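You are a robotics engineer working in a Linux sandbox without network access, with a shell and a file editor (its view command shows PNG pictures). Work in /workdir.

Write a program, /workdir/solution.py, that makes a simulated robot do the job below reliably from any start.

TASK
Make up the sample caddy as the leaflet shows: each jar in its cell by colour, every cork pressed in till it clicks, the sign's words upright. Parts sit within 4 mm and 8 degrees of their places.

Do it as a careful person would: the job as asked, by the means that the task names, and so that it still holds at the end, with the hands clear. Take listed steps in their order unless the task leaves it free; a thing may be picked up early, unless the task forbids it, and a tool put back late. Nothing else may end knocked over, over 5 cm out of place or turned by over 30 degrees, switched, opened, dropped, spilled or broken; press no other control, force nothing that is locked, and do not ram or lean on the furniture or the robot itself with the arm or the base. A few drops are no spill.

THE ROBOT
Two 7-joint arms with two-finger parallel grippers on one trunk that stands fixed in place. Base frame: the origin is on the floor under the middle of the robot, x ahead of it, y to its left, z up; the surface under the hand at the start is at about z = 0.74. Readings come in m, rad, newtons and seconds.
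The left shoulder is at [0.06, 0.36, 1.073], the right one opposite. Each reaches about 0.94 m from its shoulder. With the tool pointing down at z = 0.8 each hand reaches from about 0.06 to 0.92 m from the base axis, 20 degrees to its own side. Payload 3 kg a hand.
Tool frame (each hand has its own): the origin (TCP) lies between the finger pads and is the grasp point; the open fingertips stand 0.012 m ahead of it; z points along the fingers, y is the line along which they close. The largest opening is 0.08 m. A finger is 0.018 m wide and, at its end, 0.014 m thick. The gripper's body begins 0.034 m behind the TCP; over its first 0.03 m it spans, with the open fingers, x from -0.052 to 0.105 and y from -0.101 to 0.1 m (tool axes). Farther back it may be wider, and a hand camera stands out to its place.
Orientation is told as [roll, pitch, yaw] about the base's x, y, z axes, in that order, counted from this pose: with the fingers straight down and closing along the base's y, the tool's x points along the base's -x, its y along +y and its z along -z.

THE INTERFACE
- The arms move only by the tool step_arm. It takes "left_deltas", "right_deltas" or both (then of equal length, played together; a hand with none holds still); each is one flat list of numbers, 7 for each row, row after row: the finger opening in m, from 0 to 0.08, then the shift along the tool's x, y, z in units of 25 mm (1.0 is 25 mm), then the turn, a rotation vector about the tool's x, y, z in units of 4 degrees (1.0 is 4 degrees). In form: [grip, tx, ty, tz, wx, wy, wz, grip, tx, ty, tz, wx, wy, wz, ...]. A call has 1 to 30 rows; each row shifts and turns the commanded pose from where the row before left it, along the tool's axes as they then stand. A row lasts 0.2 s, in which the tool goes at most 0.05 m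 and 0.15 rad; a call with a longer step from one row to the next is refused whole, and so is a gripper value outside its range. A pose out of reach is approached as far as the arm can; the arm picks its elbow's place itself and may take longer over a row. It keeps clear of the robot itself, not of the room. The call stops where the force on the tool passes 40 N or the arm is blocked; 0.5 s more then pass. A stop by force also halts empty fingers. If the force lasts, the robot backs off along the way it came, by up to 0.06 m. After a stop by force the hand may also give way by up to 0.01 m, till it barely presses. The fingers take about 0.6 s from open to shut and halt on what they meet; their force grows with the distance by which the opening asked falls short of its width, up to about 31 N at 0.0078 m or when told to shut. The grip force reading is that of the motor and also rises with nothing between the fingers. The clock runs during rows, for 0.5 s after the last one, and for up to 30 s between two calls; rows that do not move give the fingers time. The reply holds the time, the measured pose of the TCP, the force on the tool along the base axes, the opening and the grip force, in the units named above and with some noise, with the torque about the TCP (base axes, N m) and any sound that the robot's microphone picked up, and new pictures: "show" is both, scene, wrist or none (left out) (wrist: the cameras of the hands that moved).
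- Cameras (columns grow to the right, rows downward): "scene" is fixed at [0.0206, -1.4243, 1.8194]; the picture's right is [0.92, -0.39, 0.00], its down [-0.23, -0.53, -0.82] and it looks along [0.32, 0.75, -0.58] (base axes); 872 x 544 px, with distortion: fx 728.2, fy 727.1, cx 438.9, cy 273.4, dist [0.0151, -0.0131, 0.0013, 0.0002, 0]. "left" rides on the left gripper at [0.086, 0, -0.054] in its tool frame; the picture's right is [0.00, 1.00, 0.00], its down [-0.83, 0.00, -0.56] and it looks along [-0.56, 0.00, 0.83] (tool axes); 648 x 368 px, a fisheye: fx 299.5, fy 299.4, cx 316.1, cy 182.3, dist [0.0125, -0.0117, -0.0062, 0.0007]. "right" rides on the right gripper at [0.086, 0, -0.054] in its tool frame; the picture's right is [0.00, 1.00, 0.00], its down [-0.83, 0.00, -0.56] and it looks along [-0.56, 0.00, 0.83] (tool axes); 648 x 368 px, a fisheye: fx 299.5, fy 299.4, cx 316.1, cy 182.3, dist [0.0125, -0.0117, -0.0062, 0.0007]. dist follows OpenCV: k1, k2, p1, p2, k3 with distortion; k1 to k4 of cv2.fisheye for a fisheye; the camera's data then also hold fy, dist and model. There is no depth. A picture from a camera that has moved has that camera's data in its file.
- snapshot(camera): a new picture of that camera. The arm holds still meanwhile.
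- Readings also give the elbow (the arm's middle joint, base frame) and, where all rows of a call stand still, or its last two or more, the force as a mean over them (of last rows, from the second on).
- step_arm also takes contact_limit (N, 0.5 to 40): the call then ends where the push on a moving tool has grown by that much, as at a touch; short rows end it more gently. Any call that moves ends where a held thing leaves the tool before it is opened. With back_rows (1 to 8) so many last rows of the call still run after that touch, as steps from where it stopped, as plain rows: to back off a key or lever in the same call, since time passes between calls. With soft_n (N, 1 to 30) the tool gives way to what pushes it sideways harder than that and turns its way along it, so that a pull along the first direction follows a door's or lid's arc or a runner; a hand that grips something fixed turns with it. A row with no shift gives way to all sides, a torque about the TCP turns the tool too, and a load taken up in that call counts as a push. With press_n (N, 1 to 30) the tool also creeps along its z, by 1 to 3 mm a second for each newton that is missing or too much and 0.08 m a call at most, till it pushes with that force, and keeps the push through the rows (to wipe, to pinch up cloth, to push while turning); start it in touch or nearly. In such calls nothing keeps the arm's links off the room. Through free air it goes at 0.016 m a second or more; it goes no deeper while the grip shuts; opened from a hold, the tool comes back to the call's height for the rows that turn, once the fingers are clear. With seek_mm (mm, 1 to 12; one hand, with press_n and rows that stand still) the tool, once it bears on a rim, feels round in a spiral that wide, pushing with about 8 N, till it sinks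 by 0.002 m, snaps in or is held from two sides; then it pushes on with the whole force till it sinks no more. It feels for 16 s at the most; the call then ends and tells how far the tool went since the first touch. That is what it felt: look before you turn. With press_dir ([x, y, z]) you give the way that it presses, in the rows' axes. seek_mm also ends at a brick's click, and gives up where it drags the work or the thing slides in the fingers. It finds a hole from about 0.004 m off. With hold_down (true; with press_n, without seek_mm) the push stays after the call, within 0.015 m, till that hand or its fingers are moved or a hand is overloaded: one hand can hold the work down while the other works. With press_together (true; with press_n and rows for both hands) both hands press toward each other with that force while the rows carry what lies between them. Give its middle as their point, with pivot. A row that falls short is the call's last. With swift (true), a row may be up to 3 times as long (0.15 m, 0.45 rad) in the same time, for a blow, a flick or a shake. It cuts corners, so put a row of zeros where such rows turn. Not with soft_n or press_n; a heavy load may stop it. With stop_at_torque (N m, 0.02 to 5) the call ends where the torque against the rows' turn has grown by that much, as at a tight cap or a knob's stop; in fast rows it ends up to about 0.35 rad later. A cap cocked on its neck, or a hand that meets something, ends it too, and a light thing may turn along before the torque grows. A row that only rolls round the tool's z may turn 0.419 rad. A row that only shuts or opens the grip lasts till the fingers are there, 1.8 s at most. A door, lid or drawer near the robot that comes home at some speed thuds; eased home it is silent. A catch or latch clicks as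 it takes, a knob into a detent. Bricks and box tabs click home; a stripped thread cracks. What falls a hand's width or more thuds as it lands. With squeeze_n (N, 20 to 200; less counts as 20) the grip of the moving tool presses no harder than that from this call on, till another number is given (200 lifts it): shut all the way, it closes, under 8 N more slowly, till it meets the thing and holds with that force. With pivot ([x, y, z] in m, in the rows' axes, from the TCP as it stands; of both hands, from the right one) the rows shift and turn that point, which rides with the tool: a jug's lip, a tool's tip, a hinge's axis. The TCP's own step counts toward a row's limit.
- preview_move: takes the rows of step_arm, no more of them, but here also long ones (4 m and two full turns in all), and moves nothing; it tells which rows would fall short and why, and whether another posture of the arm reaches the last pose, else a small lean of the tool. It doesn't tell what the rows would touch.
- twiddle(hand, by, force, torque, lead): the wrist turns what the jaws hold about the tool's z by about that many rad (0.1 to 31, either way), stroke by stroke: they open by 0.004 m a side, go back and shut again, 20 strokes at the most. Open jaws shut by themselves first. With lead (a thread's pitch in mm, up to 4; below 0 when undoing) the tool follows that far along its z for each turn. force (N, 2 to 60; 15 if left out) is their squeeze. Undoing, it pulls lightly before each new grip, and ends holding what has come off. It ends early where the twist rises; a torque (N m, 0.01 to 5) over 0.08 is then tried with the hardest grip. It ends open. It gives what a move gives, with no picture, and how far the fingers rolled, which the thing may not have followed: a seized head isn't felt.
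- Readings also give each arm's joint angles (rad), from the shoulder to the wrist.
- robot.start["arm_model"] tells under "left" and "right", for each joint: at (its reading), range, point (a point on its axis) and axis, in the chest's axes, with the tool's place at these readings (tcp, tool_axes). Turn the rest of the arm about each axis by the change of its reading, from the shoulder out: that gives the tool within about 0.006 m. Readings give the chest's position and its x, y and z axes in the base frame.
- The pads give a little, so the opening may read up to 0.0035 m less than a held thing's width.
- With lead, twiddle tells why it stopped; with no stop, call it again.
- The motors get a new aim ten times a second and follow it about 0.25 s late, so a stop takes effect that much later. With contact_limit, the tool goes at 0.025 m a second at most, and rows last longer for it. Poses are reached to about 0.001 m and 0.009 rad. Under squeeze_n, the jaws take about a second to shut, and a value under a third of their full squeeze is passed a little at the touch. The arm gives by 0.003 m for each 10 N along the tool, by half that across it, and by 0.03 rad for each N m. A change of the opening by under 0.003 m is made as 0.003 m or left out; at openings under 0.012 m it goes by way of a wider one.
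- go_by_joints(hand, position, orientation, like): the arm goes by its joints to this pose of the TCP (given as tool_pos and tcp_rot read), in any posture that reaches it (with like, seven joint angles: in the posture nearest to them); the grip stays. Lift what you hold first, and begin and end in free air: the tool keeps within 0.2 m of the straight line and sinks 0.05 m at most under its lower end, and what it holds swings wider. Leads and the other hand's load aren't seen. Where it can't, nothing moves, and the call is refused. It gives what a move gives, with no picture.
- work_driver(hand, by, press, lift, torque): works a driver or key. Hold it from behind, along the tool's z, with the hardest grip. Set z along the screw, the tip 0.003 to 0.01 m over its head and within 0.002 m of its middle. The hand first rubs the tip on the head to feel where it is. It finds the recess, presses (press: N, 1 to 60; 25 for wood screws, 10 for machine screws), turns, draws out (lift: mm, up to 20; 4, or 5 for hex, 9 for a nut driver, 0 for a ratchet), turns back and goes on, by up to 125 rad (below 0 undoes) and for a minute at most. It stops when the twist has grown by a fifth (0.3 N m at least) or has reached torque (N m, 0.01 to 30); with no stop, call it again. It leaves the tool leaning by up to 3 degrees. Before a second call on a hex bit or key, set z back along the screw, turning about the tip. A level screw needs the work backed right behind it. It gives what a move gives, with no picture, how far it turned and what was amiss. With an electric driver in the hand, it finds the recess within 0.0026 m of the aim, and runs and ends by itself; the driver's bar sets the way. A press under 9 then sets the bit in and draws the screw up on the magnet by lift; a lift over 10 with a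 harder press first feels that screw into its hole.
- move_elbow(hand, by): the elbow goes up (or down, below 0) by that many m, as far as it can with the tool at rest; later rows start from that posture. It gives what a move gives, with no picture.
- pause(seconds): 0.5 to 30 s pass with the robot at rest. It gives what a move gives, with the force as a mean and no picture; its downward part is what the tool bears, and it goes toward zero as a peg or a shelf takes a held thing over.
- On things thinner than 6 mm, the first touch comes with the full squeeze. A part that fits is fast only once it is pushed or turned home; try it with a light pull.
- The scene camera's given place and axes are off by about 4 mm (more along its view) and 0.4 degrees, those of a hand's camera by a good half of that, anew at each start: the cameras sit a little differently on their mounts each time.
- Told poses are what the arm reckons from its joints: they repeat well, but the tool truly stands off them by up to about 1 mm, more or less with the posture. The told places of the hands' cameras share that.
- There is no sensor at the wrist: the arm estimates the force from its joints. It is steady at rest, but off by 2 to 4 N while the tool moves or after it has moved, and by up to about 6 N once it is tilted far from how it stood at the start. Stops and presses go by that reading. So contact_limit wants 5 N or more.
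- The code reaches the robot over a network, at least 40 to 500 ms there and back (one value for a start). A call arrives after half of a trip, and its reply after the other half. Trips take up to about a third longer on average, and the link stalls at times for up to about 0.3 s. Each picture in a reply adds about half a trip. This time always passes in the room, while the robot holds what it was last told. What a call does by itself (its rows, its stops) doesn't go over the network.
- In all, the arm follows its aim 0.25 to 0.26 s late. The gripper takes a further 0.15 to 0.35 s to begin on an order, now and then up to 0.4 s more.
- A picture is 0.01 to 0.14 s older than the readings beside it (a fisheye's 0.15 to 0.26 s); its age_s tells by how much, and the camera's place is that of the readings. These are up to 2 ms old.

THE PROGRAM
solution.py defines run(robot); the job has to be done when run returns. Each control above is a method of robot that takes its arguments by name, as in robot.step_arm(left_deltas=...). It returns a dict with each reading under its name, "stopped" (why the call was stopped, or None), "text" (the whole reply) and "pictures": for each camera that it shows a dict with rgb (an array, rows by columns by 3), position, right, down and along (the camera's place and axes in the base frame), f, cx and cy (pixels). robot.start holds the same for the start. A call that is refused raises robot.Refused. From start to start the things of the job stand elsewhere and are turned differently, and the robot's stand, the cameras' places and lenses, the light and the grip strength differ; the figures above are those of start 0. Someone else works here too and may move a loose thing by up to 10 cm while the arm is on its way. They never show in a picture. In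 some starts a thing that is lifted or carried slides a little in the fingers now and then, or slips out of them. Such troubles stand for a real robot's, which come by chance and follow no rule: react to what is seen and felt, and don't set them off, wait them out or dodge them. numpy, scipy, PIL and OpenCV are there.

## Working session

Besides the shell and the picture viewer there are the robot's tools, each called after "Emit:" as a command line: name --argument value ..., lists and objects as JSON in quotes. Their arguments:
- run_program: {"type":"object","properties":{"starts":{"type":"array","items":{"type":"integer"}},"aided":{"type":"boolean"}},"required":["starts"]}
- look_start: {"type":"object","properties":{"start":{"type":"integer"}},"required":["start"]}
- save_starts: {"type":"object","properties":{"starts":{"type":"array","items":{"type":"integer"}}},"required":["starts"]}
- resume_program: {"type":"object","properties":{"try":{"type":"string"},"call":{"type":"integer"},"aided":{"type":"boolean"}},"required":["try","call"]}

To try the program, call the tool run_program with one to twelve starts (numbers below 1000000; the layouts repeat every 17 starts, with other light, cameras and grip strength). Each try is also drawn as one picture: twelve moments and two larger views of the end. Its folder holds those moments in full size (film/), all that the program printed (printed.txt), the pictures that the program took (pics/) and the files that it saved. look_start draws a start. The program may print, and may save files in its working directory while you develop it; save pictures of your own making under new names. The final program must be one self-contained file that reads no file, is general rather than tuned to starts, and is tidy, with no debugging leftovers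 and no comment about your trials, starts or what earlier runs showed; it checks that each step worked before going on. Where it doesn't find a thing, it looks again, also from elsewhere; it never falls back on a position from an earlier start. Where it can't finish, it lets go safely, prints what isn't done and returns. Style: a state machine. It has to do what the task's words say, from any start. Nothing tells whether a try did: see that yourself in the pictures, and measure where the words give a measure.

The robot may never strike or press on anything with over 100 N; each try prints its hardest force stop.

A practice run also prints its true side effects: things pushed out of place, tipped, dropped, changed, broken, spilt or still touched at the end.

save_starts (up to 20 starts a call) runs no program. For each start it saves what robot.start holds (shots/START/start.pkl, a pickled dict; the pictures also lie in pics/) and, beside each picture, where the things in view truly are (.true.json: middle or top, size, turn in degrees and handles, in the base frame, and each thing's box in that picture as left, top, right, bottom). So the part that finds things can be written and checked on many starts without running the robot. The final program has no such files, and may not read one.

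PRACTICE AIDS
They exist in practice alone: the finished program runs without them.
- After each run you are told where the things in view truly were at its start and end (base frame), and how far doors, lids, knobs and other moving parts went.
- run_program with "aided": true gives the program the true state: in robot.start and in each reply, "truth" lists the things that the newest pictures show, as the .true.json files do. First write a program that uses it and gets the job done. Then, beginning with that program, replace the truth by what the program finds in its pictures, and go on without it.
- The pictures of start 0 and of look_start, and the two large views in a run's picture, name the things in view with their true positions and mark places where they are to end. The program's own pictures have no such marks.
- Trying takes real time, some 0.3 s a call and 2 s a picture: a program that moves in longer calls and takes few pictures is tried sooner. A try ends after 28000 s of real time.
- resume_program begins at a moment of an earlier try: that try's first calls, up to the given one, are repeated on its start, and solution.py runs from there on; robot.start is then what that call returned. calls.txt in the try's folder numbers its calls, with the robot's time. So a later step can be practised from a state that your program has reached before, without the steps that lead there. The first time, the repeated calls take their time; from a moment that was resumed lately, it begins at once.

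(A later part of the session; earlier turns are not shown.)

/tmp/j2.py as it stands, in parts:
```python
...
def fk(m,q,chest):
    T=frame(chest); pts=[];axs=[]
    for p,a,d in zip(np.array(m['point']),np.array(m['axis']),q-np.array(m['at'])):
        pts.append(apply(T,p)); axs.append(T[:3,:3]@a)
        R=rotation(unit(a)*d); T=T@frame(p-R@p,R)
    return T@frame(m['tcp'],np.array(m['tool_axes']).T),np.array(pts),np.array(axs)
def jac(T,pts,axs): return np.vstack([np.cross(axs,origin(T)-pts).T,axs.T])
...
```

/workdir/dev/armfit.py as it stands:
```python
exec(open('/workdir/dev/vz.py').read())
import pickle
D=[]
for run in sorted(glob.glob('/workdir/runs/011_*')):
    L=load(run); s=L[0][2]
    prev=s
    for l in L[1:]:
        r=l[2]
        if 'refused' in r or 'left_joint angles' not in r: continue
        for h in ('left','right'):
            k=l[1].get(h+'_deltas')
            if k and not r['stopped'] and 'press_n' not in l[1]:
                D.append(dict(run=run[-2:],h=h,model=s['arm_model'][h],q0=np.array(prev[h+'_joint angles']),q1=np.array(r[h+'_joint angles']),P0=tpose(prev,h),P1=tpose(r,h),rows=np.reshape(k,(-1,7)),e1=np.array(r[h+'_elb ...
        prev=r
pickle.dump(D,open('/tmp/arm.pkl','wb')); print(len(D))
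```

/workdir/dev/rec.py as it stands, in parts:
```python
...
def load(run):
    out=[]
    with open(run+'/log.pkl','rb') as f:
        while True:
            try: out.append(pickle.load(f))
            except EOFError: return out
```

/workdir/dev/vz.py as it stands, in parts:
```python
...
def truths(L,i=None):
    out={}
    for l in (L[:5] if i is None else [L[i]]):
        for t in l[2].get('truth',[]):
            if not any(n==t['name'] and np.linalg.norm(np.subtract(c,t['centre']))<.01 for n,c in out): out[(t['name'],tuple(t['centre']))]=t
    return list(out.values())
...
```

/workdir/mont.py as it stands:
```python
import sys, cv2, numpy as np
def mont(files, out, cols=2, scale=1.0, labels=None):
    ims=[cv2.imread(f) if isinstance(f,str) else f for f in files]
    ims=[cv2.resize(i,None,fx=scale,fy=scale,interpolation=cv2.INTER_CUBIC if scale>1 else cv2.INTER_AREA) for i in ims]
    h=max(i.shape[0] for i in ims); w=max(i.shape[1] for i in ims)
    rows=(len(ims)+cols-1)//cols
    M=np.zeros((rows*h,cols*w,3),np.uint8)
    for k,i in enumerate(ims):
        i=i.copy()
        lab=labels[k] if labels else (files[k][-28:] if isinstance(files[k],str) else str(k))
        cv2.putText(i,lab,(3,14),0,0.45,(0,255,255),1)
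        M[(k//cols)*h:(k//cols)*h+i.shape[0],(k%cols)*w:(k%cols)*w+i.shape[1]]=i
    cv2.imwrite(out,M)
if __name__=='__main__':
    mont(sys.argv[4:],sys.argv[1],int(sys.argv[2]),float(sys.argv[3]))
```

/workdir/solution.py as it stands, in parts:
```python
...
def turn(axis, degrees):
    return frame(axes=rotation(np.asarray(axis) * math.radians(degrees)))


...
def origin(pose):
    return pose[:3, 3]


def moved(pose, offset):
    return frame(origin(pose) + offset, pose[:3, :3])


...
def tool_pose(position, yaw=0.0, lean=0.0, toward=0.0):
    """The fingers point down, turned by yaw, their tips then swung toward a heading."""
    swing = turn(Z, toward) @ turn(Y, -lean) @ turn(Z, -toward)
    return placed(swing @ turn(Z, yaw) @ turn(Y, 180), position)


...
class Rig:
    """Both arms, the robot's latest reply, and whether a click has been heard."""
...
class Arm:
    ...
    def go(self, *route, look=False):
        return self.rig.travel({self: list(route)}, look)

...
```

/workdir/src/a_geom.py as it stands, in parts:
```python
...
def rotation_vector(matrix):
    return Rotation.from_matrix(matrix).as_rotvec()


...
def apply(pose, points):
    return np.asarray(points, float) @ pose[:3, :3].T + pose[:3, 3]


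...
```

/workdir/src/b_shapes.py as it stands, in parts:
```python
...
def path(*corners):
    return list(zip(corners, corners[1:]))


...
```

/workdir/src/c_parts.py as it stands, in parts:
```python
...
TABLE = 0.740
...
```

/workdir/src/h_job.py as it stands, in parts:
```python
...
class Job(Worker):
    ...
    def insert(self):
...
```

View /workdir/v/a.png

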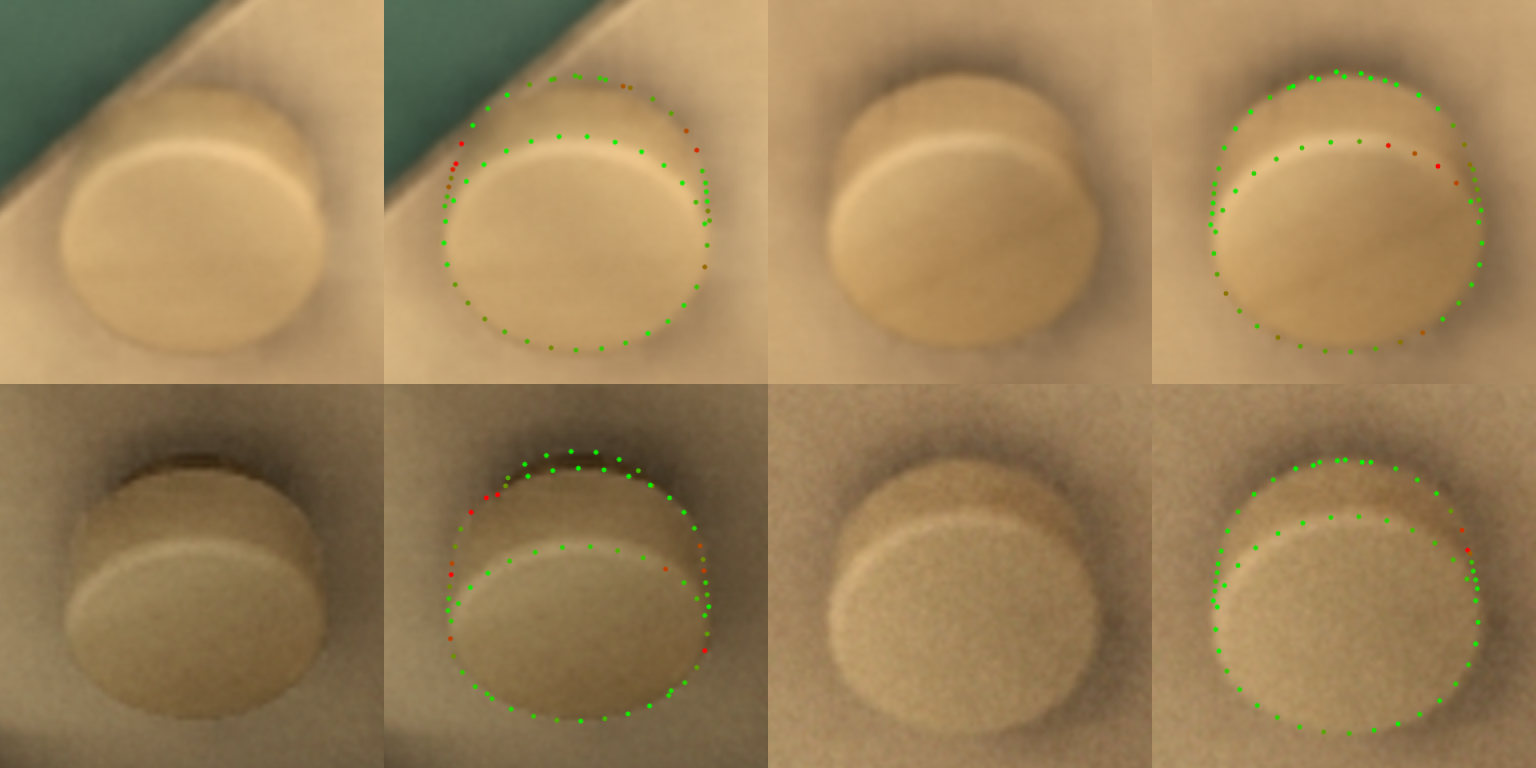

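```bash
cd /workdir
cat > /tmp/exp.py <<'E'

def run(robot):
    rig=Rig(robot); L=rig.left
    def show(t):
        r=rig.reply; print(t,'t%.1f'%r['time_s'],np.round(r['left_joint angles'],2),np.round(r['left_elbow'],3),'err',np.round((origin(L.pose)-origin(L.aim))*1000,1),r['stopped'], [l for l in r['text'].split('\n') if not l.startswith(('time_s','left_','right_','chest','left joints'))])
    def cyc():
        L.go(tool_pose((.6,.0,.95),-150)); L.go(tool_pose((.44,0,.95),10)); L.go(tool_pose((.42,.25,1.02),-60))
    cyc(); show('cyc')
    rig.reply=robot.move_elbow(hand='left',by=0.1); show('elbow')
    L.go(tool_pose((.46,.033,1.007),-90,30,-90)); show('hand')
    rig.reply=robot.move_elbow(hand='left',by=0.1); show('elbow')
    cyc(); L.go(tool_pose((.46,.033,1.007),-90,30,-90)); show('hand')
    rig.reply=robot.move_elbow(hand='left',by=0.3); show('elbow')
    def gj(P,like):
        rig.reply=robot.go_by_joints(hand='left',position=list(map(float,origin(P))),orientation=list(map(float,Rotation.from_matrix((P@turn(Y,180))[:3,:3]).as_euler('xyz'))),like=like); L.aim=P; show('joints')
    gj(L.aim,[.8,0,0,2.4,0,.6,-1])
    L.go(moved(L.aim,.02*Z)); show('row')
    gj(tool_pose((.7,.3,.95),0),[.1,.5,0,1.6,0,1.2,0])
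    gj(tool_pose((.44,0,.95),-150),[.8,.2,0,2.3,0,.6,-1.8])
    L.go(moved(L.aim,.02*Z)); show('row')
E
cat src/[a-g]_*.py /tmp/exp.py > solution.py
```

```text
(no output)
```

Emit:
run_program --starts '[2]'

```text
start 2: the program ran to its end; ended at 40 s after 16 calls; force stops 0; side effects: none; picture: runs/012_start2/film.png
truly, at the start (base frame, m): sample caddy middle [0.662, 0.06, 0.762], turned 152.0 degrees; long divider middle [0.791, -0.172, 0.768], turned -90.0 degrees; short divider middle [0.746, -0.172, 0.768], turned -90.0 degrees; short divider middle [0.701, -0.172, 0.768], turned -90.0 degrees; sample jar middle [0.57, 0.373, 0.778], turned 122.0 degrees; sample jar middle [0.821, 0.401, 0.778], turned 174.0 degrees; sample jar middle [0.641, 0.448, 0.778], turned -90.0 degrees; sample jar middle [0.795, 0.268, 0.778], turned 177.0 degrees; sample jar middle [0.667, 0.215, 0.778], turned 78.0 degrees; sample jar middle [0.748, 0.333, 0.778], turned 79.0 degrees; sample spoon middle [0.786, -0.322, 0.802], turned -90.0 degrees; header sign middle [0.836, -0.172, 0.805], turned -90.0 degrees; cork stopper middle [0.394, -0.05, 0.751], turned 69.0 degrees; cork stopper middle [0.482, -0.058, 0.751], turned 15.0 degrees; cork stopper middle [0.68, -0.368, 0.759], turned 34.0 degrees; cork stopper middle [0.541, -0.302, 0.759], turned 156.0 degrees
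truly, at the end (base frame, m): sample caddy middle [0.662, 0.06, 0.762], turned 152.0 degrees; long divider middle [0.791, -0.172, 0.768], turned -90.0 degrees; short divider middle [0.746, -0.172, 0.768], turned -90.0 degrees; short divider middle [0.701, -0.172, 0.768], turned -90.0 degrees; sample jar middle [0.57, 0.373, 0.778], turned 122.0 degrees; sample jar middle [0.821, 0.401, 0.778], turned 174.0 degrees; sample jar middle [0.641, 0.448, 0.778], turned -90.0 degrees; sample jar middle [0.795, 0.268, 0.778], turned 177.0 degrees; sample jar middle [0.667, 0.215, 0.778], turned 78.0 degrees; sample jar middle [0.748, 0.333, 0.778], turned 79.0 degrees; sample spoon middle [0.786, -0.322, 0.802], turned -90.0 degrees; header sign middle [0.836, -0.172, 0.805], turned -90.0 degrees; cork stopper middle [0.394, -0.05, 0.751], turned 69.0 degrees; cork stopper middle [0.482, -0.058, 0.751], turned 15.0 degrees; cork stopper middle [0.68, -0.368, 0.759], turned 34.0 degrees; cork stopper middle [0.541, -0.302, 0.759], turned 156.0 degrees
cyc t12.6 [ 0.45 -0.47 -0.16  2.68 -0.09  0.93 -0.69] [0.003 0.402 1.392] err [ 0.4  0.  -0.7] None []
elbow t13.5 [ 0.45 -0.47 -0.15  2.68 -0.09  0.92 -0.68] [0.002 0.402 1.392] err [ 0.  -0.1 -0.4] None ['left hand out of reach, approached as far as the arm can: row 1']
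hand t15.3 [ 0.9  -0.1  -0.28  2.45  0.73  0.6  -1.52] [0.107 0.338 1.395] err [ 0.   0.2 -0.2] None []
elbow t16.2 [ 0.9  -0.1  -0.28  2.45  0.73  0.6  -1.52] [0.107 0.338 1.395] err [ 0.  -0.1 -0.3] None ['left hand out of reach, approached as far as the arm can: row 1']
hand t28.7 [ 2.   -0.56 -1.42  2.49 -0.26  0.47 -0.83] [0.2   0.47  1.347] err [ 0.2 -0.3 -0.4] None []
elbow t30.4 [ 1.68 -0.21 -1.06  2.47  0.5   0.52 -1.36] [0.134 0.379 1.39 ] err [0.2 0.  0. ] None ['left hand out of reach, approached as far as the arm can: row 1']
joints t32.4 [ 0.95 -0.11 -0.32  2.45  0.73  0.59 -1.53] [0.107 0.34  1.396] err [-0.5  0.3  0.5] None []
row t33.2 [ 0.93 -0.14 -0.32  2.44  0.67  0.63 -1.46] [0.1   0.35  1.397] err [-0.7  0.2 -0.1] None []
joints t36.0 [ 0.31  0.42 -0.24  1.82  0.13  0.91  0.01] [0.259 0.316 1.328] err [0.3 0.2 0.1] None []
joints t39.3 [ 0.66  0.09  0.1   2.29 -0.02  0.75 -1.85] [0.143 0.285 1.38 ] err [-0.1  0.1 -0.4] None []
row t40.2 [ 0.66  0.06  0.1   2.28 -0.01  0.8  -1.85] [0.134 0.292 1.384] err [0.1 0.1 0.1] None []
```

```bash
cd /workdir
cat > /tmp/j3.py <<'E'
__name__='x'
exec(open('/tmp/j2.py').read())
def natural(m,chest,P,q):
    q=q.copy(); q[0]+=q[2]*np.cos(q[1]); q[2]=0
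    for it in range(20):
        T,pts,axs=fk(m,q,chest); e=np.r_[origin(P)-origin(T),rotation_vector(P[:3,:3]@T[:3,:3].T)]
        if np.linalg.norm(e)<1e-3: break
        J=jac(T,pts,axs); J[:,2]=0; dq=np.linalg.pinv(J)@e; q+=dq/max(1,np.abs(dq).max()/.5)
    return q,it
for run in ('13','16','t5','t4'):
  for h in ('left','right'):
    dd=[d for d in D if d['run']==run and d['h']==h]
    print(run,h,'j3',' '.join('%.1f'%d['q1'][2] for d in dd[::max(1,len(dd)//25)]))
print(np.array([d['q1'] for d in D]).min(0),np.array([d['q1'] for d in D]).max(0))
t=time.time()
for d in [d for d in D if .8<abs(d['q1'][2])<1.6][::12]:
    q,it=natural(d['model'],d['chest'],d['P1'],d['q1'])
    dev=np.array([origin(fk(d['model'],d['q1']+s*(q-d['q1']),d['chest'])[0])-origin(d['P1']) for s in np.linspace(0,1,7)])
    print(d['h'][0],d['q1'].round(2),q.round(2),it,(dev[np.linalg.norm(dev,axis=1).argmax()]*1000).round(0))
E
python3 /tmp/j3.py
```

```text
13 left j3 0.2 0.1 0.5 0.6 -0.1 -0.1 -0.4 -0.0 -0.2 0.1 -0.2 0.0 -0.1 0.1 -0.1 0.1 -0.0 0.1 0.0 0.2 0.2 0.3 0.3 -0.2 0.1 0.1 0.2 0.5 0.5 0.4
13 right j3 -0.1 -0.3 0.5 0.3 0.5 0.5 0.5 0.3 0.5 0.5 0.2 0.1 -0.0 0.3 0.2 0.1 0.0 0.0 0.2 0.2 0.3 0.3 0.2 0.2 0.1 0.1 -0.2 -0.2
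16 left j3 0.3 0.4 0.4 0.5 -0.1 -0.3 -0.3 -0.5 -0.5 -0.4 -0.5 -0.2 -0.5 -0.6 -0.6 -0.4 -0.4 -0.5 -0.4 -0.4 -0.4 -0.5 -0.4 -0.7 -1.2 -0.5
16 right j3 -0.2 -0.5 -0.2 -0.0 0.1 0.2 0.1 -0.0 -0.0 0.1 0.0 -0.4 -0.4 -0.2 -0.3 -0.5 -0.4 -0.2 -0.8 -0.2 -0.1 -0.1 -0.1 -0.1 -0.1 -0.0 0.0 -0.2
t5 left j3 0.1 -0.0 -0.6 -1.4 -1.2 -1.8 -1.2 -1.2 -1.0 -1.3 -1.7 -1.0 -1.2 -1.0 -1.3 -1.4 -1.4 -1.4 -2.3 -2.2 -1.7 -1.5 -1.6 -1.9 -1.6 -1.8 -2.1
t5 right j3 0.2 0.4 0.2 -0.2 -0.2 -0.1 -0.2 -0.3 -0.2 -0.5 -0.3 -0.6 -0.7 -0.6 -0.5 -0.6 -0.5 -0.3 -0.4 -0.7 -0.9 -0.8 -1.0 -1.8 -1.3 -2.1 -1.6
t4 left j3 0.2 0.2 0.0 0.0 0.4 0.4 0.4 0.4 0.4 0.2 0.2 0.2 0.2 0.2 0.4 0.3 0.1 -0.4 -0.3 -0.6 -0.6 -0.6 -0.6 -0.5 -0.6 -0.6 -0.6 -0.7 -1.0 -0.7 -0.7 -0.7 -0.7 -0.8 -0.9 -0.9 -0.9 -0.9 -0.9 -0.9 -0.9 -2.2
t4 right j3 -0.1 0.1 -0.2 -0.1 -0.1 -0.1 0.1 0.1 0.3 0.2 0.2 0.3 0.3 0.3 0.3 0.2 0.2 0.2 0.2 0.2 0.3 0.3 0.2 0.2 0.2 0.4 -0.2 -0.1
[-2.391 -1.508 -2.48   0.766 -1.475 -0.138 -3.173] [2.829 1.463 2.14  2.834 2.189 2.187 1.777]
r [ 0.84 -0.88 -0.87  2.73 -0.69  1.18 -0.55] [-0.06 -0.59 -0.    2.78 -0.    0.95 -1.11] 3 [-5. -2. 28.]
l [ 1.42  0.05 -0.84  2.61  0.08  0.5   0.68] [0.57 0.03 0.   2.61 0.   0.49 0.74] 1 [-1.  0. -2.]
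r [ 1.27 -0.7  -1.29  2.38 -0.67  1.32  0.42] [-0.13 -0.17 -0.    2.42 -0.03  1.09 -0.11] 4 [ -4. -11.  76.]
l [ 1.69 -0.37 -1.08  2.49  0.21  0.53 -1.14] [ 0.6  -0.17 -0.    2.45  0.73  0.68 -1.51] 3 [ 4.  6. 28.]
l [ 2.19  1.41 -0.87  2.66  1.96 -0.12 -2.95] [ 0.8   0.72 -0.    2.68  1.24 -1.31 -2.87] 7 [-39.  62. -61.]
l [ 1.83  0.42 -1.02  2.32  0.58  0.68 -2.24] [ 0.79  0.21  0.    2.35  0.    0.58 -1.83] 3 [ -9.  11. -30.]
l [ 1.96  0.87 -1.22  2.13  1.05  0.98 -0.65] [ 0.79  0.33 -0.    2.22  0.    0.6   0.02] 4 [-20.  55. -82.]
l [ 2.03  0.83 -1.33  2.26  1.04  0.98 -0.74] [ 0.72  0.21 -0.    2.34 -0.    0.6  -0.05] 4 [-30.  54. -92.]
l [ 2.01  0.84 -1.32  2.36  1.13  0.92 -0.87] [ 0.65  0.2  -0.    2.45 -0.01  0.48 -0.12] 4 [-40.  59. -90.]
l [ 2.05  0.93 -1.16  2.22  1.2   0.91 -0.68] [0.86 0.38 0.   2.33 0.01 0.44 0.07] 4 [-20.  68. -76.]
l [ 2.18  0.83 -1.35  2.37  1.11  0.94 -0.72] [ 0.79  0.18 -0.    2.46  0.01  0.51  0.01] 4 [-33.  64. -92.]
l [ 2.25  0.79 -1.47  2.48  1.08  0.94 -0.8 ] [ 0.71  0.06 -0.    2.56  0.    0.53 -0.07] 4 [ -46.   61. -101.]
r [ 1.72  0.26 -0.9   2.48  0.41  0.53 -0.31] [ 0.77  0.16 -0.    2.5  -0.01  0.49 -0.01] 2 [ -5.  -5. -14.]
r [ 1.12  0.45 -0.82  2.2   0.59  0.68 -0.9 ] [ 0.3   0.3  -0.    2.23  0.07  0.58 -0.54] 3 [ -9.  -5. -22.]
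r [ 1.71  0.5  -0.81  2.33  0.7   0.56 -0.45] [0.84 0.33 0.   2.38 0.01 0.44 0.04] 3 [ -6. -13. -23.]
r [ 0.66  0.75 -0.97  1.48  0.45  1.37 -0.96] [-0.05  0.52  0.    1.5  -0.14  1.3  -0.61] 3 [-11.  -9. -40.]
r [ 1.55 -0.06 -1.09  2.26  0.04  1.09  0.44] [ 0.45 -0.03 -0.    2.26  0.1   1.1   0.4 ] 2 [ 1. -0.  4.]
r [ 0.56  0.75 -0.95  1.44  0.65  1.47  0.16] [-0.12  0.53 -0.    1.47  0.1   1.32  0.46] 3 [-10. -10. -37.]
r [ 2.27 -1.14 -1.44  2.03 -1.02  1.67  0.56] [ 0.46  0.08  0.    2.12 -0.04  1.15 -0.14] 7 [-24. -46. 224.]
l [-1.12 -0.44  1.52  2.21  0.55  1.23  0.09] [ 0.49 -0.01 -0.    2.24  0.11  1.09  0.42] 3 [-2. -8. 76.]
```

```bash
cd /workdir && sed -n '/^\[232 .*== take cork of the green/,/^\[253 .*see_round/p' runs/011_start16/log.txt | cut -c1-220; grep -n -A45 '== take red' runs/011_start4/log.txt | sed -n '14,46p' | cut -c1-200
```

```text
[232 451.8 c31] == take cork of the green jar
[233 457.5 c31]   play r 20 L  [669.6 -6.7 809.6] err [0.6 1.0 0.0] [0.20 0.19 0.35] w 79.6 F [0.4, 0.7, 0.1] 
[233 457.5 c31]     round [0.33 0.42 0.35 0.63 0.29] [665.1 -54.7 756.8] tilt 92.9 yaw -99.1
[233 457.5 c31]     settle 0.35 [666.2 -42.1 740.0] tilt 0.0 yaw -0.0 moved [0.2 1.2 0.0]
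[233 457.5 c31]   see_round cork of the green jar False [665.1 -54.7 756.8] tilt 92.9 yaw -99.1  | vs truth [1.0 1.7 0.3] tilt 94 yaw 179.0
[234 460.8 c31]   play r 12 L  [659.7 -37.9 853.4] err [1.0 0.4 -0.3] [0.29 0.02 0.40] w 79.6 F [-0.2, 0.3, 0.3] 
[234 460.8 c32]     round [0.50 0.40 0.39 0.65 0.37] [665.2 -54.8 756.2] tilt 93.0 yaw -99.2
[234 460.8 c32]     settle 0.47 [666.2 -41.8 740.0] tilt 0.0 yaw 0.0 moved [0.1 1.5 0.0]
[234 460.8 c32]   see_round cork of the green jar False [665.2 -54.8 756.2] tilt 93.0 yaw -99.2  | vs truth [1.1 1.7 -0.4] tilt 94 yaw 179.0
[235 464.3 c32]   play r 11 L  [669.7 -9.2 809.9] err [1.0 0.6 -0.2] [0.15 0.24 0.42] w 79.6 F [0.3, 0.5, 0.4] 
[235 464.3 c32]     round [0.49 0.43 0.39 0.62 0.39] [665.4 -55.1 756.9] tilt 93.2 yaw -99.2
[235 464.3 c32]     settle 0.47 [666.6 -41.3 740.0] tilt 0.0 yaw 0.0 moved [0.2 2.3 0.0]
[235 464.3 c32]   see_round cork of the green jar False [665.4 -55.1 756.9] tilt 93.2 yaw -99.2  | vs truth [1.4 1.3 0.3] tilt 94 yaw 179.0
[236 465.8 c32]   play r 1   [668.3 -22.7 784.5] err [0.3 1.4 0.3] [0.28 0.25 0.27] w 47.6 F [-0.8, 2.5, 0.3] 
[237 467.6 c32]   play r 3  {'contact_limit': 9} [667.9 -38.0 757.9] err [1.1 0.2 0.1] [0.28 0.25 0.27] w 47.6 F [-1.6, 1.5, 0.0] 
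[238 469.4 c32]   play r 1   [667.8 -37.4 757.5] err [1.0 0.8 -0.3] [0.13 -0.14 0.26] w 30.6 F [1.0, 1.3, -0.2] 
[238 469.4 c32] == insert cork of the green jar
[238 469.4 c32] == stand_up cork of the green jar
[239 476.0 c33]   play r 25   [453.0 -272.4 775.9] err [0.0 0.0 0.0] [0.14 0.08 0.30] w 30.6 F [0.1, 1.6, 0.7]  | vs truth [0.6 -0.9 1.1] tilt 40 yaw 8.0
[240 477.4 c33]   play r 2  {'contact_limit': 6} [451.9 -272.7 762.1] err [0.4 -0.3 0.1] [0.09 0.17 0.25] w 30.6 F [-1.1, 0.6, 0.0]  | vs truth [0.5 -0.3 0.3] tilt 40 yaw 8.0
[240 477.4 c33]     TEXT ['stopped in row 2 (right hand): TOUCH']
[241 478.6 c33]   play r 1   [451.8 -272.7 762.1] err [0.3 -0.3 0.1] [0.09 0.17 0.25] w 42.5 F [-1.2, 0.8, -0.4] 
[242 479.6 c33]   play r 2   [437.2 -246.8 825.6] err [0.5 -0.1 0.3] [0.29 0.17 0.30] w 42.5 F [0.8, 1.0, 0.1] 
[242 479.6 c33] == take cork of the green jar
[243 483.8 c33]   play r 17 L  [450.4 -271.0 822.0] err [0.4 -1.0 0.5] [0.12 -0.12 0.21] w 79.6 F [-0.1, 1.5, 0.0] 
[243 483.8 c33]     round [0.58 0.62 0.68 0.44 0.48] [444.5 -267.6 749.2] tilt 61.9 yaw -60.1
[243 483.8 c33]     settle 0.56 [448.7 -277.4 740.0] tilt 0.0 yaw 0.0 moved [-0.2 -0.7 0.0]
[243 483.8 c33]   see_round cork of the green jar False [444.5 -267.6 749.2] tilt 61.9 yaw -60.1  | vs truth [0.9 0.3 -0.4] tilt 64 yaw 19.0
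[244 486.8 c33]   play r 10 L  [446.6 -268.9 852.0] err [-0.0 -0.7 -0.1] [0.11 -0.21 -0.03] w 79.6 F [0.6, 0.8, -1.0] 
[244 486.8 c34]     round [0.62 0.69 0.81 0.39 0.51] [444.7 -267.3 749.3] tilt 62.1 yaw -60.0
[244 486.8 c34]     settle 0.62 [449.7 -278.4 740.0] tilt 0.0 yaw 0.0 moved [0.9 -1.8 0.0]
[244 486.8 c34]   see_round cork of the green jar False [444.7 -267.3 749.3] tilt 62.1 yaw -60.0  | vs truth [0.9 0.4 -0.3] tilt 64 yaw 19.0
[245 488.5 c34]   play r 3 L  [449.8 -277.3 818.8] err [0.6 0.0 0.1] [0.43 0.07 0.00] w 79.6 F [0.2, 0.8, 0.4] 
[245 488.5 c34]     round [0.72 0.81 0.87 0.52 0.59] [444.8 -267.3 749.1] tilt 61.6 yaw -60.1
[245 488.5 c34]     settle 0.71 [450.0 -279.1 740.0] tilt 0.0 yaw -0.0 moved [1.1 -2.6 0.0]
[245 488.5 c34]   see_round cork of the green jar False [444.8 -267.3 749.1] tilt 61.6 yaw -60.1  | vs truth [0.9 0.5 -0.5] tilt 64 yaw 19.0
[246 490.0 c34]   play r 1   [450.2 -278.6 788.4] err [0.5 -0.2 -0.2] [0.17 0.08 0.22] w 47.5 F [0.1, 0.6, -0.6] 
[247 491.8 c34]   play r 4  {'contact_limit': 9} [450.6 -279.6 758.5] err [0.1 0.4 -0.2] [0.17 0.08 0.22] w 47.5 F [0.1, 1.3, -0.2] 
[248 493.6 c34]   play r 1   [450.6 -279.6 758.6] err [0.1 0.4 -0.1] [0.17 0.08 0.22] w 30.7 F [0.1, 1.3, -0.3] 
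[248 493.6 c34] == insert cork of the green jar
[248 493.6 c34] == stand_up cork of the green jar
[249 496.9 c34]   play r 12   [449.5 -268.6 772.8] err [0.2 0.1 0.2] [0.41 0.07 0.34] w 30.7 F [-0.5, -0.2, 1.5]  | vs truth [0.2 -0.8 -1.4] tilt 9 yaw 25.0
[250 498.3 c34]   play r 2  {'contact_limit': 6} [449.4 -268.3 762.0] err [0.1 0.4 -0.2] [0.47 0.20 0.42] w 30.7 F [-1.8, 2.0, 1.1]  | vs truth [0.1 -0.5 -1.2] tilt 9 yaw 25.0
[250 498.3 c34]     TEXT ['stopped in row 2 (right hand): TOUCH']
[251 499.7 c34]   play r 1   [449.3 -268.5 762.0] err [0.0 0.2 -0.2] [0.47 0.20 0.31] w 42.6 F [-1.8, 1.8, 0.9] 
[252 500.7 c34]   play r 2   [419.3 -216.6 797.0] err [0.3 -0.3 -0.4] [0.50 0.15 0.40] w 42.6 F [-0.1, 0.5, 1.1] 
[252 500.7 c34] == take cork of the green jar
[253 504.8 c35]   play r 16 L  [450.2 -269.9 821.8] err [0.2 0.1 0.3] [0.49 0.08 0.09] w 79.7 F [0.3, 1.9, -0.6] 
[253 504.8 c35]     round [0.81 0.74 0.65 0.43 0.55] [449.7 -266.5 740.8] tilt 1.4 yaw -0.0
[253 504.8 c35]     settle 0.80 [449.8 -266.4 740.0] tilt 0.0 yaw 0.0 moved [0.2 0.2 0.0]
[253 504.8 c35]   see_round cork of the green jar True [449.8 -266.4 740.0] tilt 0.0 yaw 0.0  | vs truth [0.8 0.6 0.5] tilt 0 yaw 27.0
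200-[113 247.0 c12]   play l 17 L  [728.3 560.5 821.7] err [-0.3 -0.5 -1.1] [-0.12 0.02 0.09] w 80.0 F [-1.0, -0.6, 1.4] 
201-[113 247.0 c12]     round [0.22 0.21 0.62] [722.5 525.9 761.5] tilt 89.0 yaw 80.7
202-[113 247.0 c12]     settle 0.20 [728.0 561.3 740.0] tilt 0.0 yaw 0.0 moved [0.8 5.8 0.0]
203-[113 247.0 c12]   see_round red jar False [722.5 525.9 761.5] tilt 89.0 yaw 80.7  | vs truth [0.2 0.6 1.0] tilt 90 yaw 172.0
204-[114 250.1 c12]   play l 10 L  [734.0 549.8 858.4] err [-0.1 -0.3 -1.0] [-0.06 0.20 -0.04] w 80.0 F [-2.9, -0.9, 0.3] 
205-[114 250.1 c12]     round [0.20 0.29 0.72] [722.1 526.1 761.4] tilt 90.2 yaw -99.1
206-[114 250.1 c12]     settle 0.14 [728.7 561.5 740.0] tilt 0.0 yaw 0.0 moved [1.7 5.9 0.0]
207-[114 250.1 c12]   see_round red jar False [722.1 526.1 761.4] tilt 90.2 yaw -99.1  | vs truth [-0.0 0.7 0.3] tilt 90 yaw 172.0
208-[115 253.3 c12]   play l 10 L  [728.6 566.3 821.6] err [-0.2 -0.2 -0.7] [0.08 0.39 -0.11] w 80.0 F [-2.5, 2.2, 2.0] 
209-[115 253.3 c12]     round [0.15 0.28 0.73] [722.1 526.5 761.0] tilt 89.2 yaw 79.4
210-[115 253.3 c12]     settle 0.13 [728.5 562.4 740.0] tilt 0.0 yaw 0.0 moved [1.7 6.3 0.0]
211-[115 253.3 c12]   see_round red jar False [722.1 526.5 761.0] tilt 89.2 yaw 79.4  | vs truth [-0.2 1.1 0.4] tilt 90 yaw 172.0
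212-[116 255.0 c12]   play l 1   [726.9 561.0 791.7] err [-0.7 -0.1 -1.3] [0.16 0.26 0.14] w 59.1 F [-0.7, 0.0, 0.2] 
213-[117 256.9 c12]   play l 4  {'contact_limit': 9} [726.3 555.7 762.9] err [-0.5 -0.7 -0.5] [0.16 0.26 0.14] w 59.1 F [-1.5, 1.8, 2.7] 
214-[118 258.7 c12]   play l 1   [726.2 555.7 762.8] err [-0.6 -0.7 -0.6] [0.16 0.26 0.14] w 41.6 F [-1.6, 1.6, 2.5] 
215-[118 258.7 c12] == insert red jar
216-[118 258.7 c12] == stand_up red jar
217-[119 264.0 c13]   play l 17   [447.3 269.0 801.7] err [0.0 0.0 0.0] [0.00 0.00 0.00] w 41.6 F [-0.4, -1.5, 1.6]  | vs truth [-0.5 -0.3 0.9] tilt 10 yaw 42.0
218-[119 264.0 c13]     TEXT ['the left forearm leant on something, up to 51 N', 'hardest press of base, trunk or arm so far: 34 N', 'stopped in row 17 (left hand): the arm was blocked (forearm on som
219-[119 264.0 c13] TROUBLE stopped in row 17 (left hand): the arm was blocked (forearm on something outside); the commanded pose is now the measured one
220-[119 264.0 c13] == recover red jar
221-[120 266.7 c13]   play l 6  {'contact_limit': 25} [447.0 269.8 851.4] err [-0.3 0.8 -0.3] [0.05 0.10 0.10] w 41.6 F [-0.9, 1.3, -1.2]  | vs truth [-0.8 -0.5 0.6] tilt 10 yaw 42.0
222-[120 266.7 c13]     TEXT ['the left forearm leant on something, up to 8 N', 'hardest press of base, trunk or arm so far: 34 N']
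223-[120 266.7 c13] == insert red jar
224-[120 266.7 c13] == stand_up red jar
225-[121 269.3 c13]   play l 3   [447.5 270.7 819.5] err [0.0 0.0 0.0] [0.00 0.00 0.00] w 41.6 F [-1.9, -0.9, 0.0]  | vs truth [-0.3 -0.6 0.7] tilt 10 yaw 42.0
226-[121 269.3 c13]     TEXT ['the left forearm leant on something, up to 65 N', 'hardest press of base, trunk or arm so far: 34 N', 'stopped in row 3 (left hand): the arm was blocked (forearm on some
227-[121 269.3 c13] TROUBLE stopped in row 3 (left hand): the arm was blocked (forearm on something outside); the commanded pose is now the measured one
228-[121 269.3 c13] == recover red jar
229-[122 272.0 c13]   play l 6  {'contact_limit': 25} [447.3 270.8 870.0] err [-0.2 0.1 0.5] [-0.03 0.05 -0.11] w 41.6 F [0.3, -1.0, 0.3]  | vs truth [-0.5 -0.5 1.2] tilt 10 yaw 42.0
230-[122 272.0 c13]     TEXT ['hardest press of base, trunk or arm so far: 34 N']
231-[122 272.0 c13] == insert red jar
232-[122 272.0 c13] == stand_up red jar
```

```bash
cd /workdir && cat > /tmp/j4.py <<'E'
__name__='x'
exec(open('/tmp/j2.py').read())
for s in (0,4,11,5,2,13,16,9):
    L=load('/workdir/runs/011_start%d'%s); m=L[0][2]['arm_model']['left']
    sg=[t for t in truths(L) if 'sign' in t['name']][0]; wall=sg['centre'][1]+.86
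    rows=[]
    for i,l in enumerate(L):
        r=l[2]
        if 'left_joint angles' not in r or (i and 'left_deltas' not in l[1]): continue
        T,p,a=fk(m,np.array(r['left_joint angles']),np.array(r['chest position']))
        P=np.array([p[3],(p[3]+p[4])/2,p[4],p[6],apply(T,(0,0,-.207))])
        rows.append((bool(r['stopped'] and 'blocked' in r['stopped']),i,wall-P[:,1],P[:,2]-TABLE,P[:,0],a[5]))
    print('start',s,'wall %.3f'%wall,'free min wall',np.min([r[2] for r in rows if not r[0]],0).round(3),'table',np.min([r[3] for r in rows if not r[0]],0).round(3))
    for r in [r for r in rows if r[0]][:3]: print('   blocked',r[1],'wall',r[2].round(3),'table',r[3].round(3),'x',r[4].round(2),'j6 axis',r[5].round(2))
E
python3 /tmp/j4.py; python3 - <<'E'
import sys; sys.path.insert(0,'/workdir')
from mont import mont
import cv2,glob
f=sorted(glob.glob('/workdir/runs/011_start4/film/*.png')); print(f)
mont([cv2.imread(f[-2]),cv2.imread(sorted(glob.glob('/workdir/runs/011_start11/film/*.png'))[-2])],'/workdir/v/a.png',2,1,['',''])
E
```

```text
start 0 wall 0.588 free min wall [0.123 0.154 0.167 0.175 0.162] table [0.502 0.49  0.348 0.24  0.347]
   blocked 27 wall [0.107 0.145 0.183 0.209 0.209] table [0.618 0.553 0.488 0.38  0.487] x [-0.04  0.14  0.32  0.4   0.41] j6 axis [0.3  0.95 0.  ]
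   blocked 45 wall [0.117 0.151 0.186 0.207 0.211] table [0.637 0.561 0.485 0.372 0.479] x [0.01 0.19 0.37 0.45 0.45] j6 axis [0.3  0.95 0.03]
   blocked 50 wall [0.12  0.152 0.185 0.208 0.209] table [0.626 0.556 0.486 0.377 0.484] x [-0.04  0.15  0.33  0.41  0.41] j6 axis [0.27 0.96 0.  ]
start 4 wall 0.688 free min wall [0.241 0.239 0.146 0.105 0.086] table [0.313 0.206 0.098 0.121 0.181]
   blocked 119 wall [0.631 0.582 0.534 0.466 0.517] table [0.278 0.163 0.047 0.095 0.131] x [-0.05  0.1   0.25  0.37  0.28] j6 axis [-0.51  0.86 -0.03]
   blocked 121 wall [0.632 0.58  0.528 0.465 0.516] table [0.292 0.179 0.066 0.113 0.149] x [-0.05  0.1   0.25  0.37  0.28] j6 axis [-0.49  0.87  0.04]
   blocked 123 wall [0.629 0.575 0.521 0.466 0.516] table [0.283 0.172 0.06  0.107 0.142] x [-0.06  0.1   0.25  0.37  0.28] j6 axis [-0.45  0.88  0.13]
start 11 wall 0.638 free min wall [0.113 0.105 0.094 0.104 0.07 ] table [0.543 0.439 0.326 0.216 0.319]
   blocked 115 wall [0.116 0.114 0.112 0.13  0.093] table [0.57  0.453 0.336 0.229 0.33 ] x [0.22 0.37 0.53 0.62 0.62] j6 axis [-0.23  0.92 -0.33]
   blocked 117 wall [0.116 0.104 0.093 0.104 0.07 ] table [0.563 0.446 0.329 0.22  0.322] x [0.23 0.38 0.54 0.63 0.63] j6 axis [-0.27  0.91 -0.31]
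   blocked 121 wall [0.116 0.112 0.108 0.125 0.103] table [0.549 0.442 0.334 0.218 0.322] x [0.24 0.41 0.57 0.65 0.66] j6 axis [-0.07  0.98 -0.19]
start 5 wall 0.638 free min wall [0.147 0.189 0.23  0.184 0.184] table [0.377 0.325 0.273 0.166 0.273]
start 2 wall 0.688 free min wall [0.223 0.254 0.285 0.288 0.288] table [0.542 0.494 0.348 0.241 0.348]
start 13 wall 0.738 free min wall [0.304 0.304 0.244 0.197 0.197] table [0.462 0.352 0.242 0.134 0.241]
start 16 wall 0.688 free min wall [0.183 0.231 0.19  0.165 0.151] table [0.373 0.319 0.244 0.136 0.243]
start 9 wall 0.588 free min wall [0.132 0.143 0.153 0.175 0.162] table [0.497 0.489 0.47  0.357 0.461]
['/workdir/runs/011_start4/film/00_0s.png', '/workdir/runs/011_start4/film/01_20s.png', '/workdir/runs/011_start4/film/02_40s.png', '/workdir/runs/011_start4/film/03_62s.png', '/workdir/runs/011_start4/film/04_83s.png', '/workdir/runs/011_start4/film/05_101s.png', '/workdir/runs/011_start4/film/06_129s.png', '/workdir/runs/011_start4/film/07_155s.png', '/workdir/runs/011_start4/film/08_185s.png', '/workdir/runs/011_start4/film/09_219s.png', '/workdir/runs/011_start4/film/10_264s.png', '/workdir/runs/011_start4/film/11_309s.png']
```

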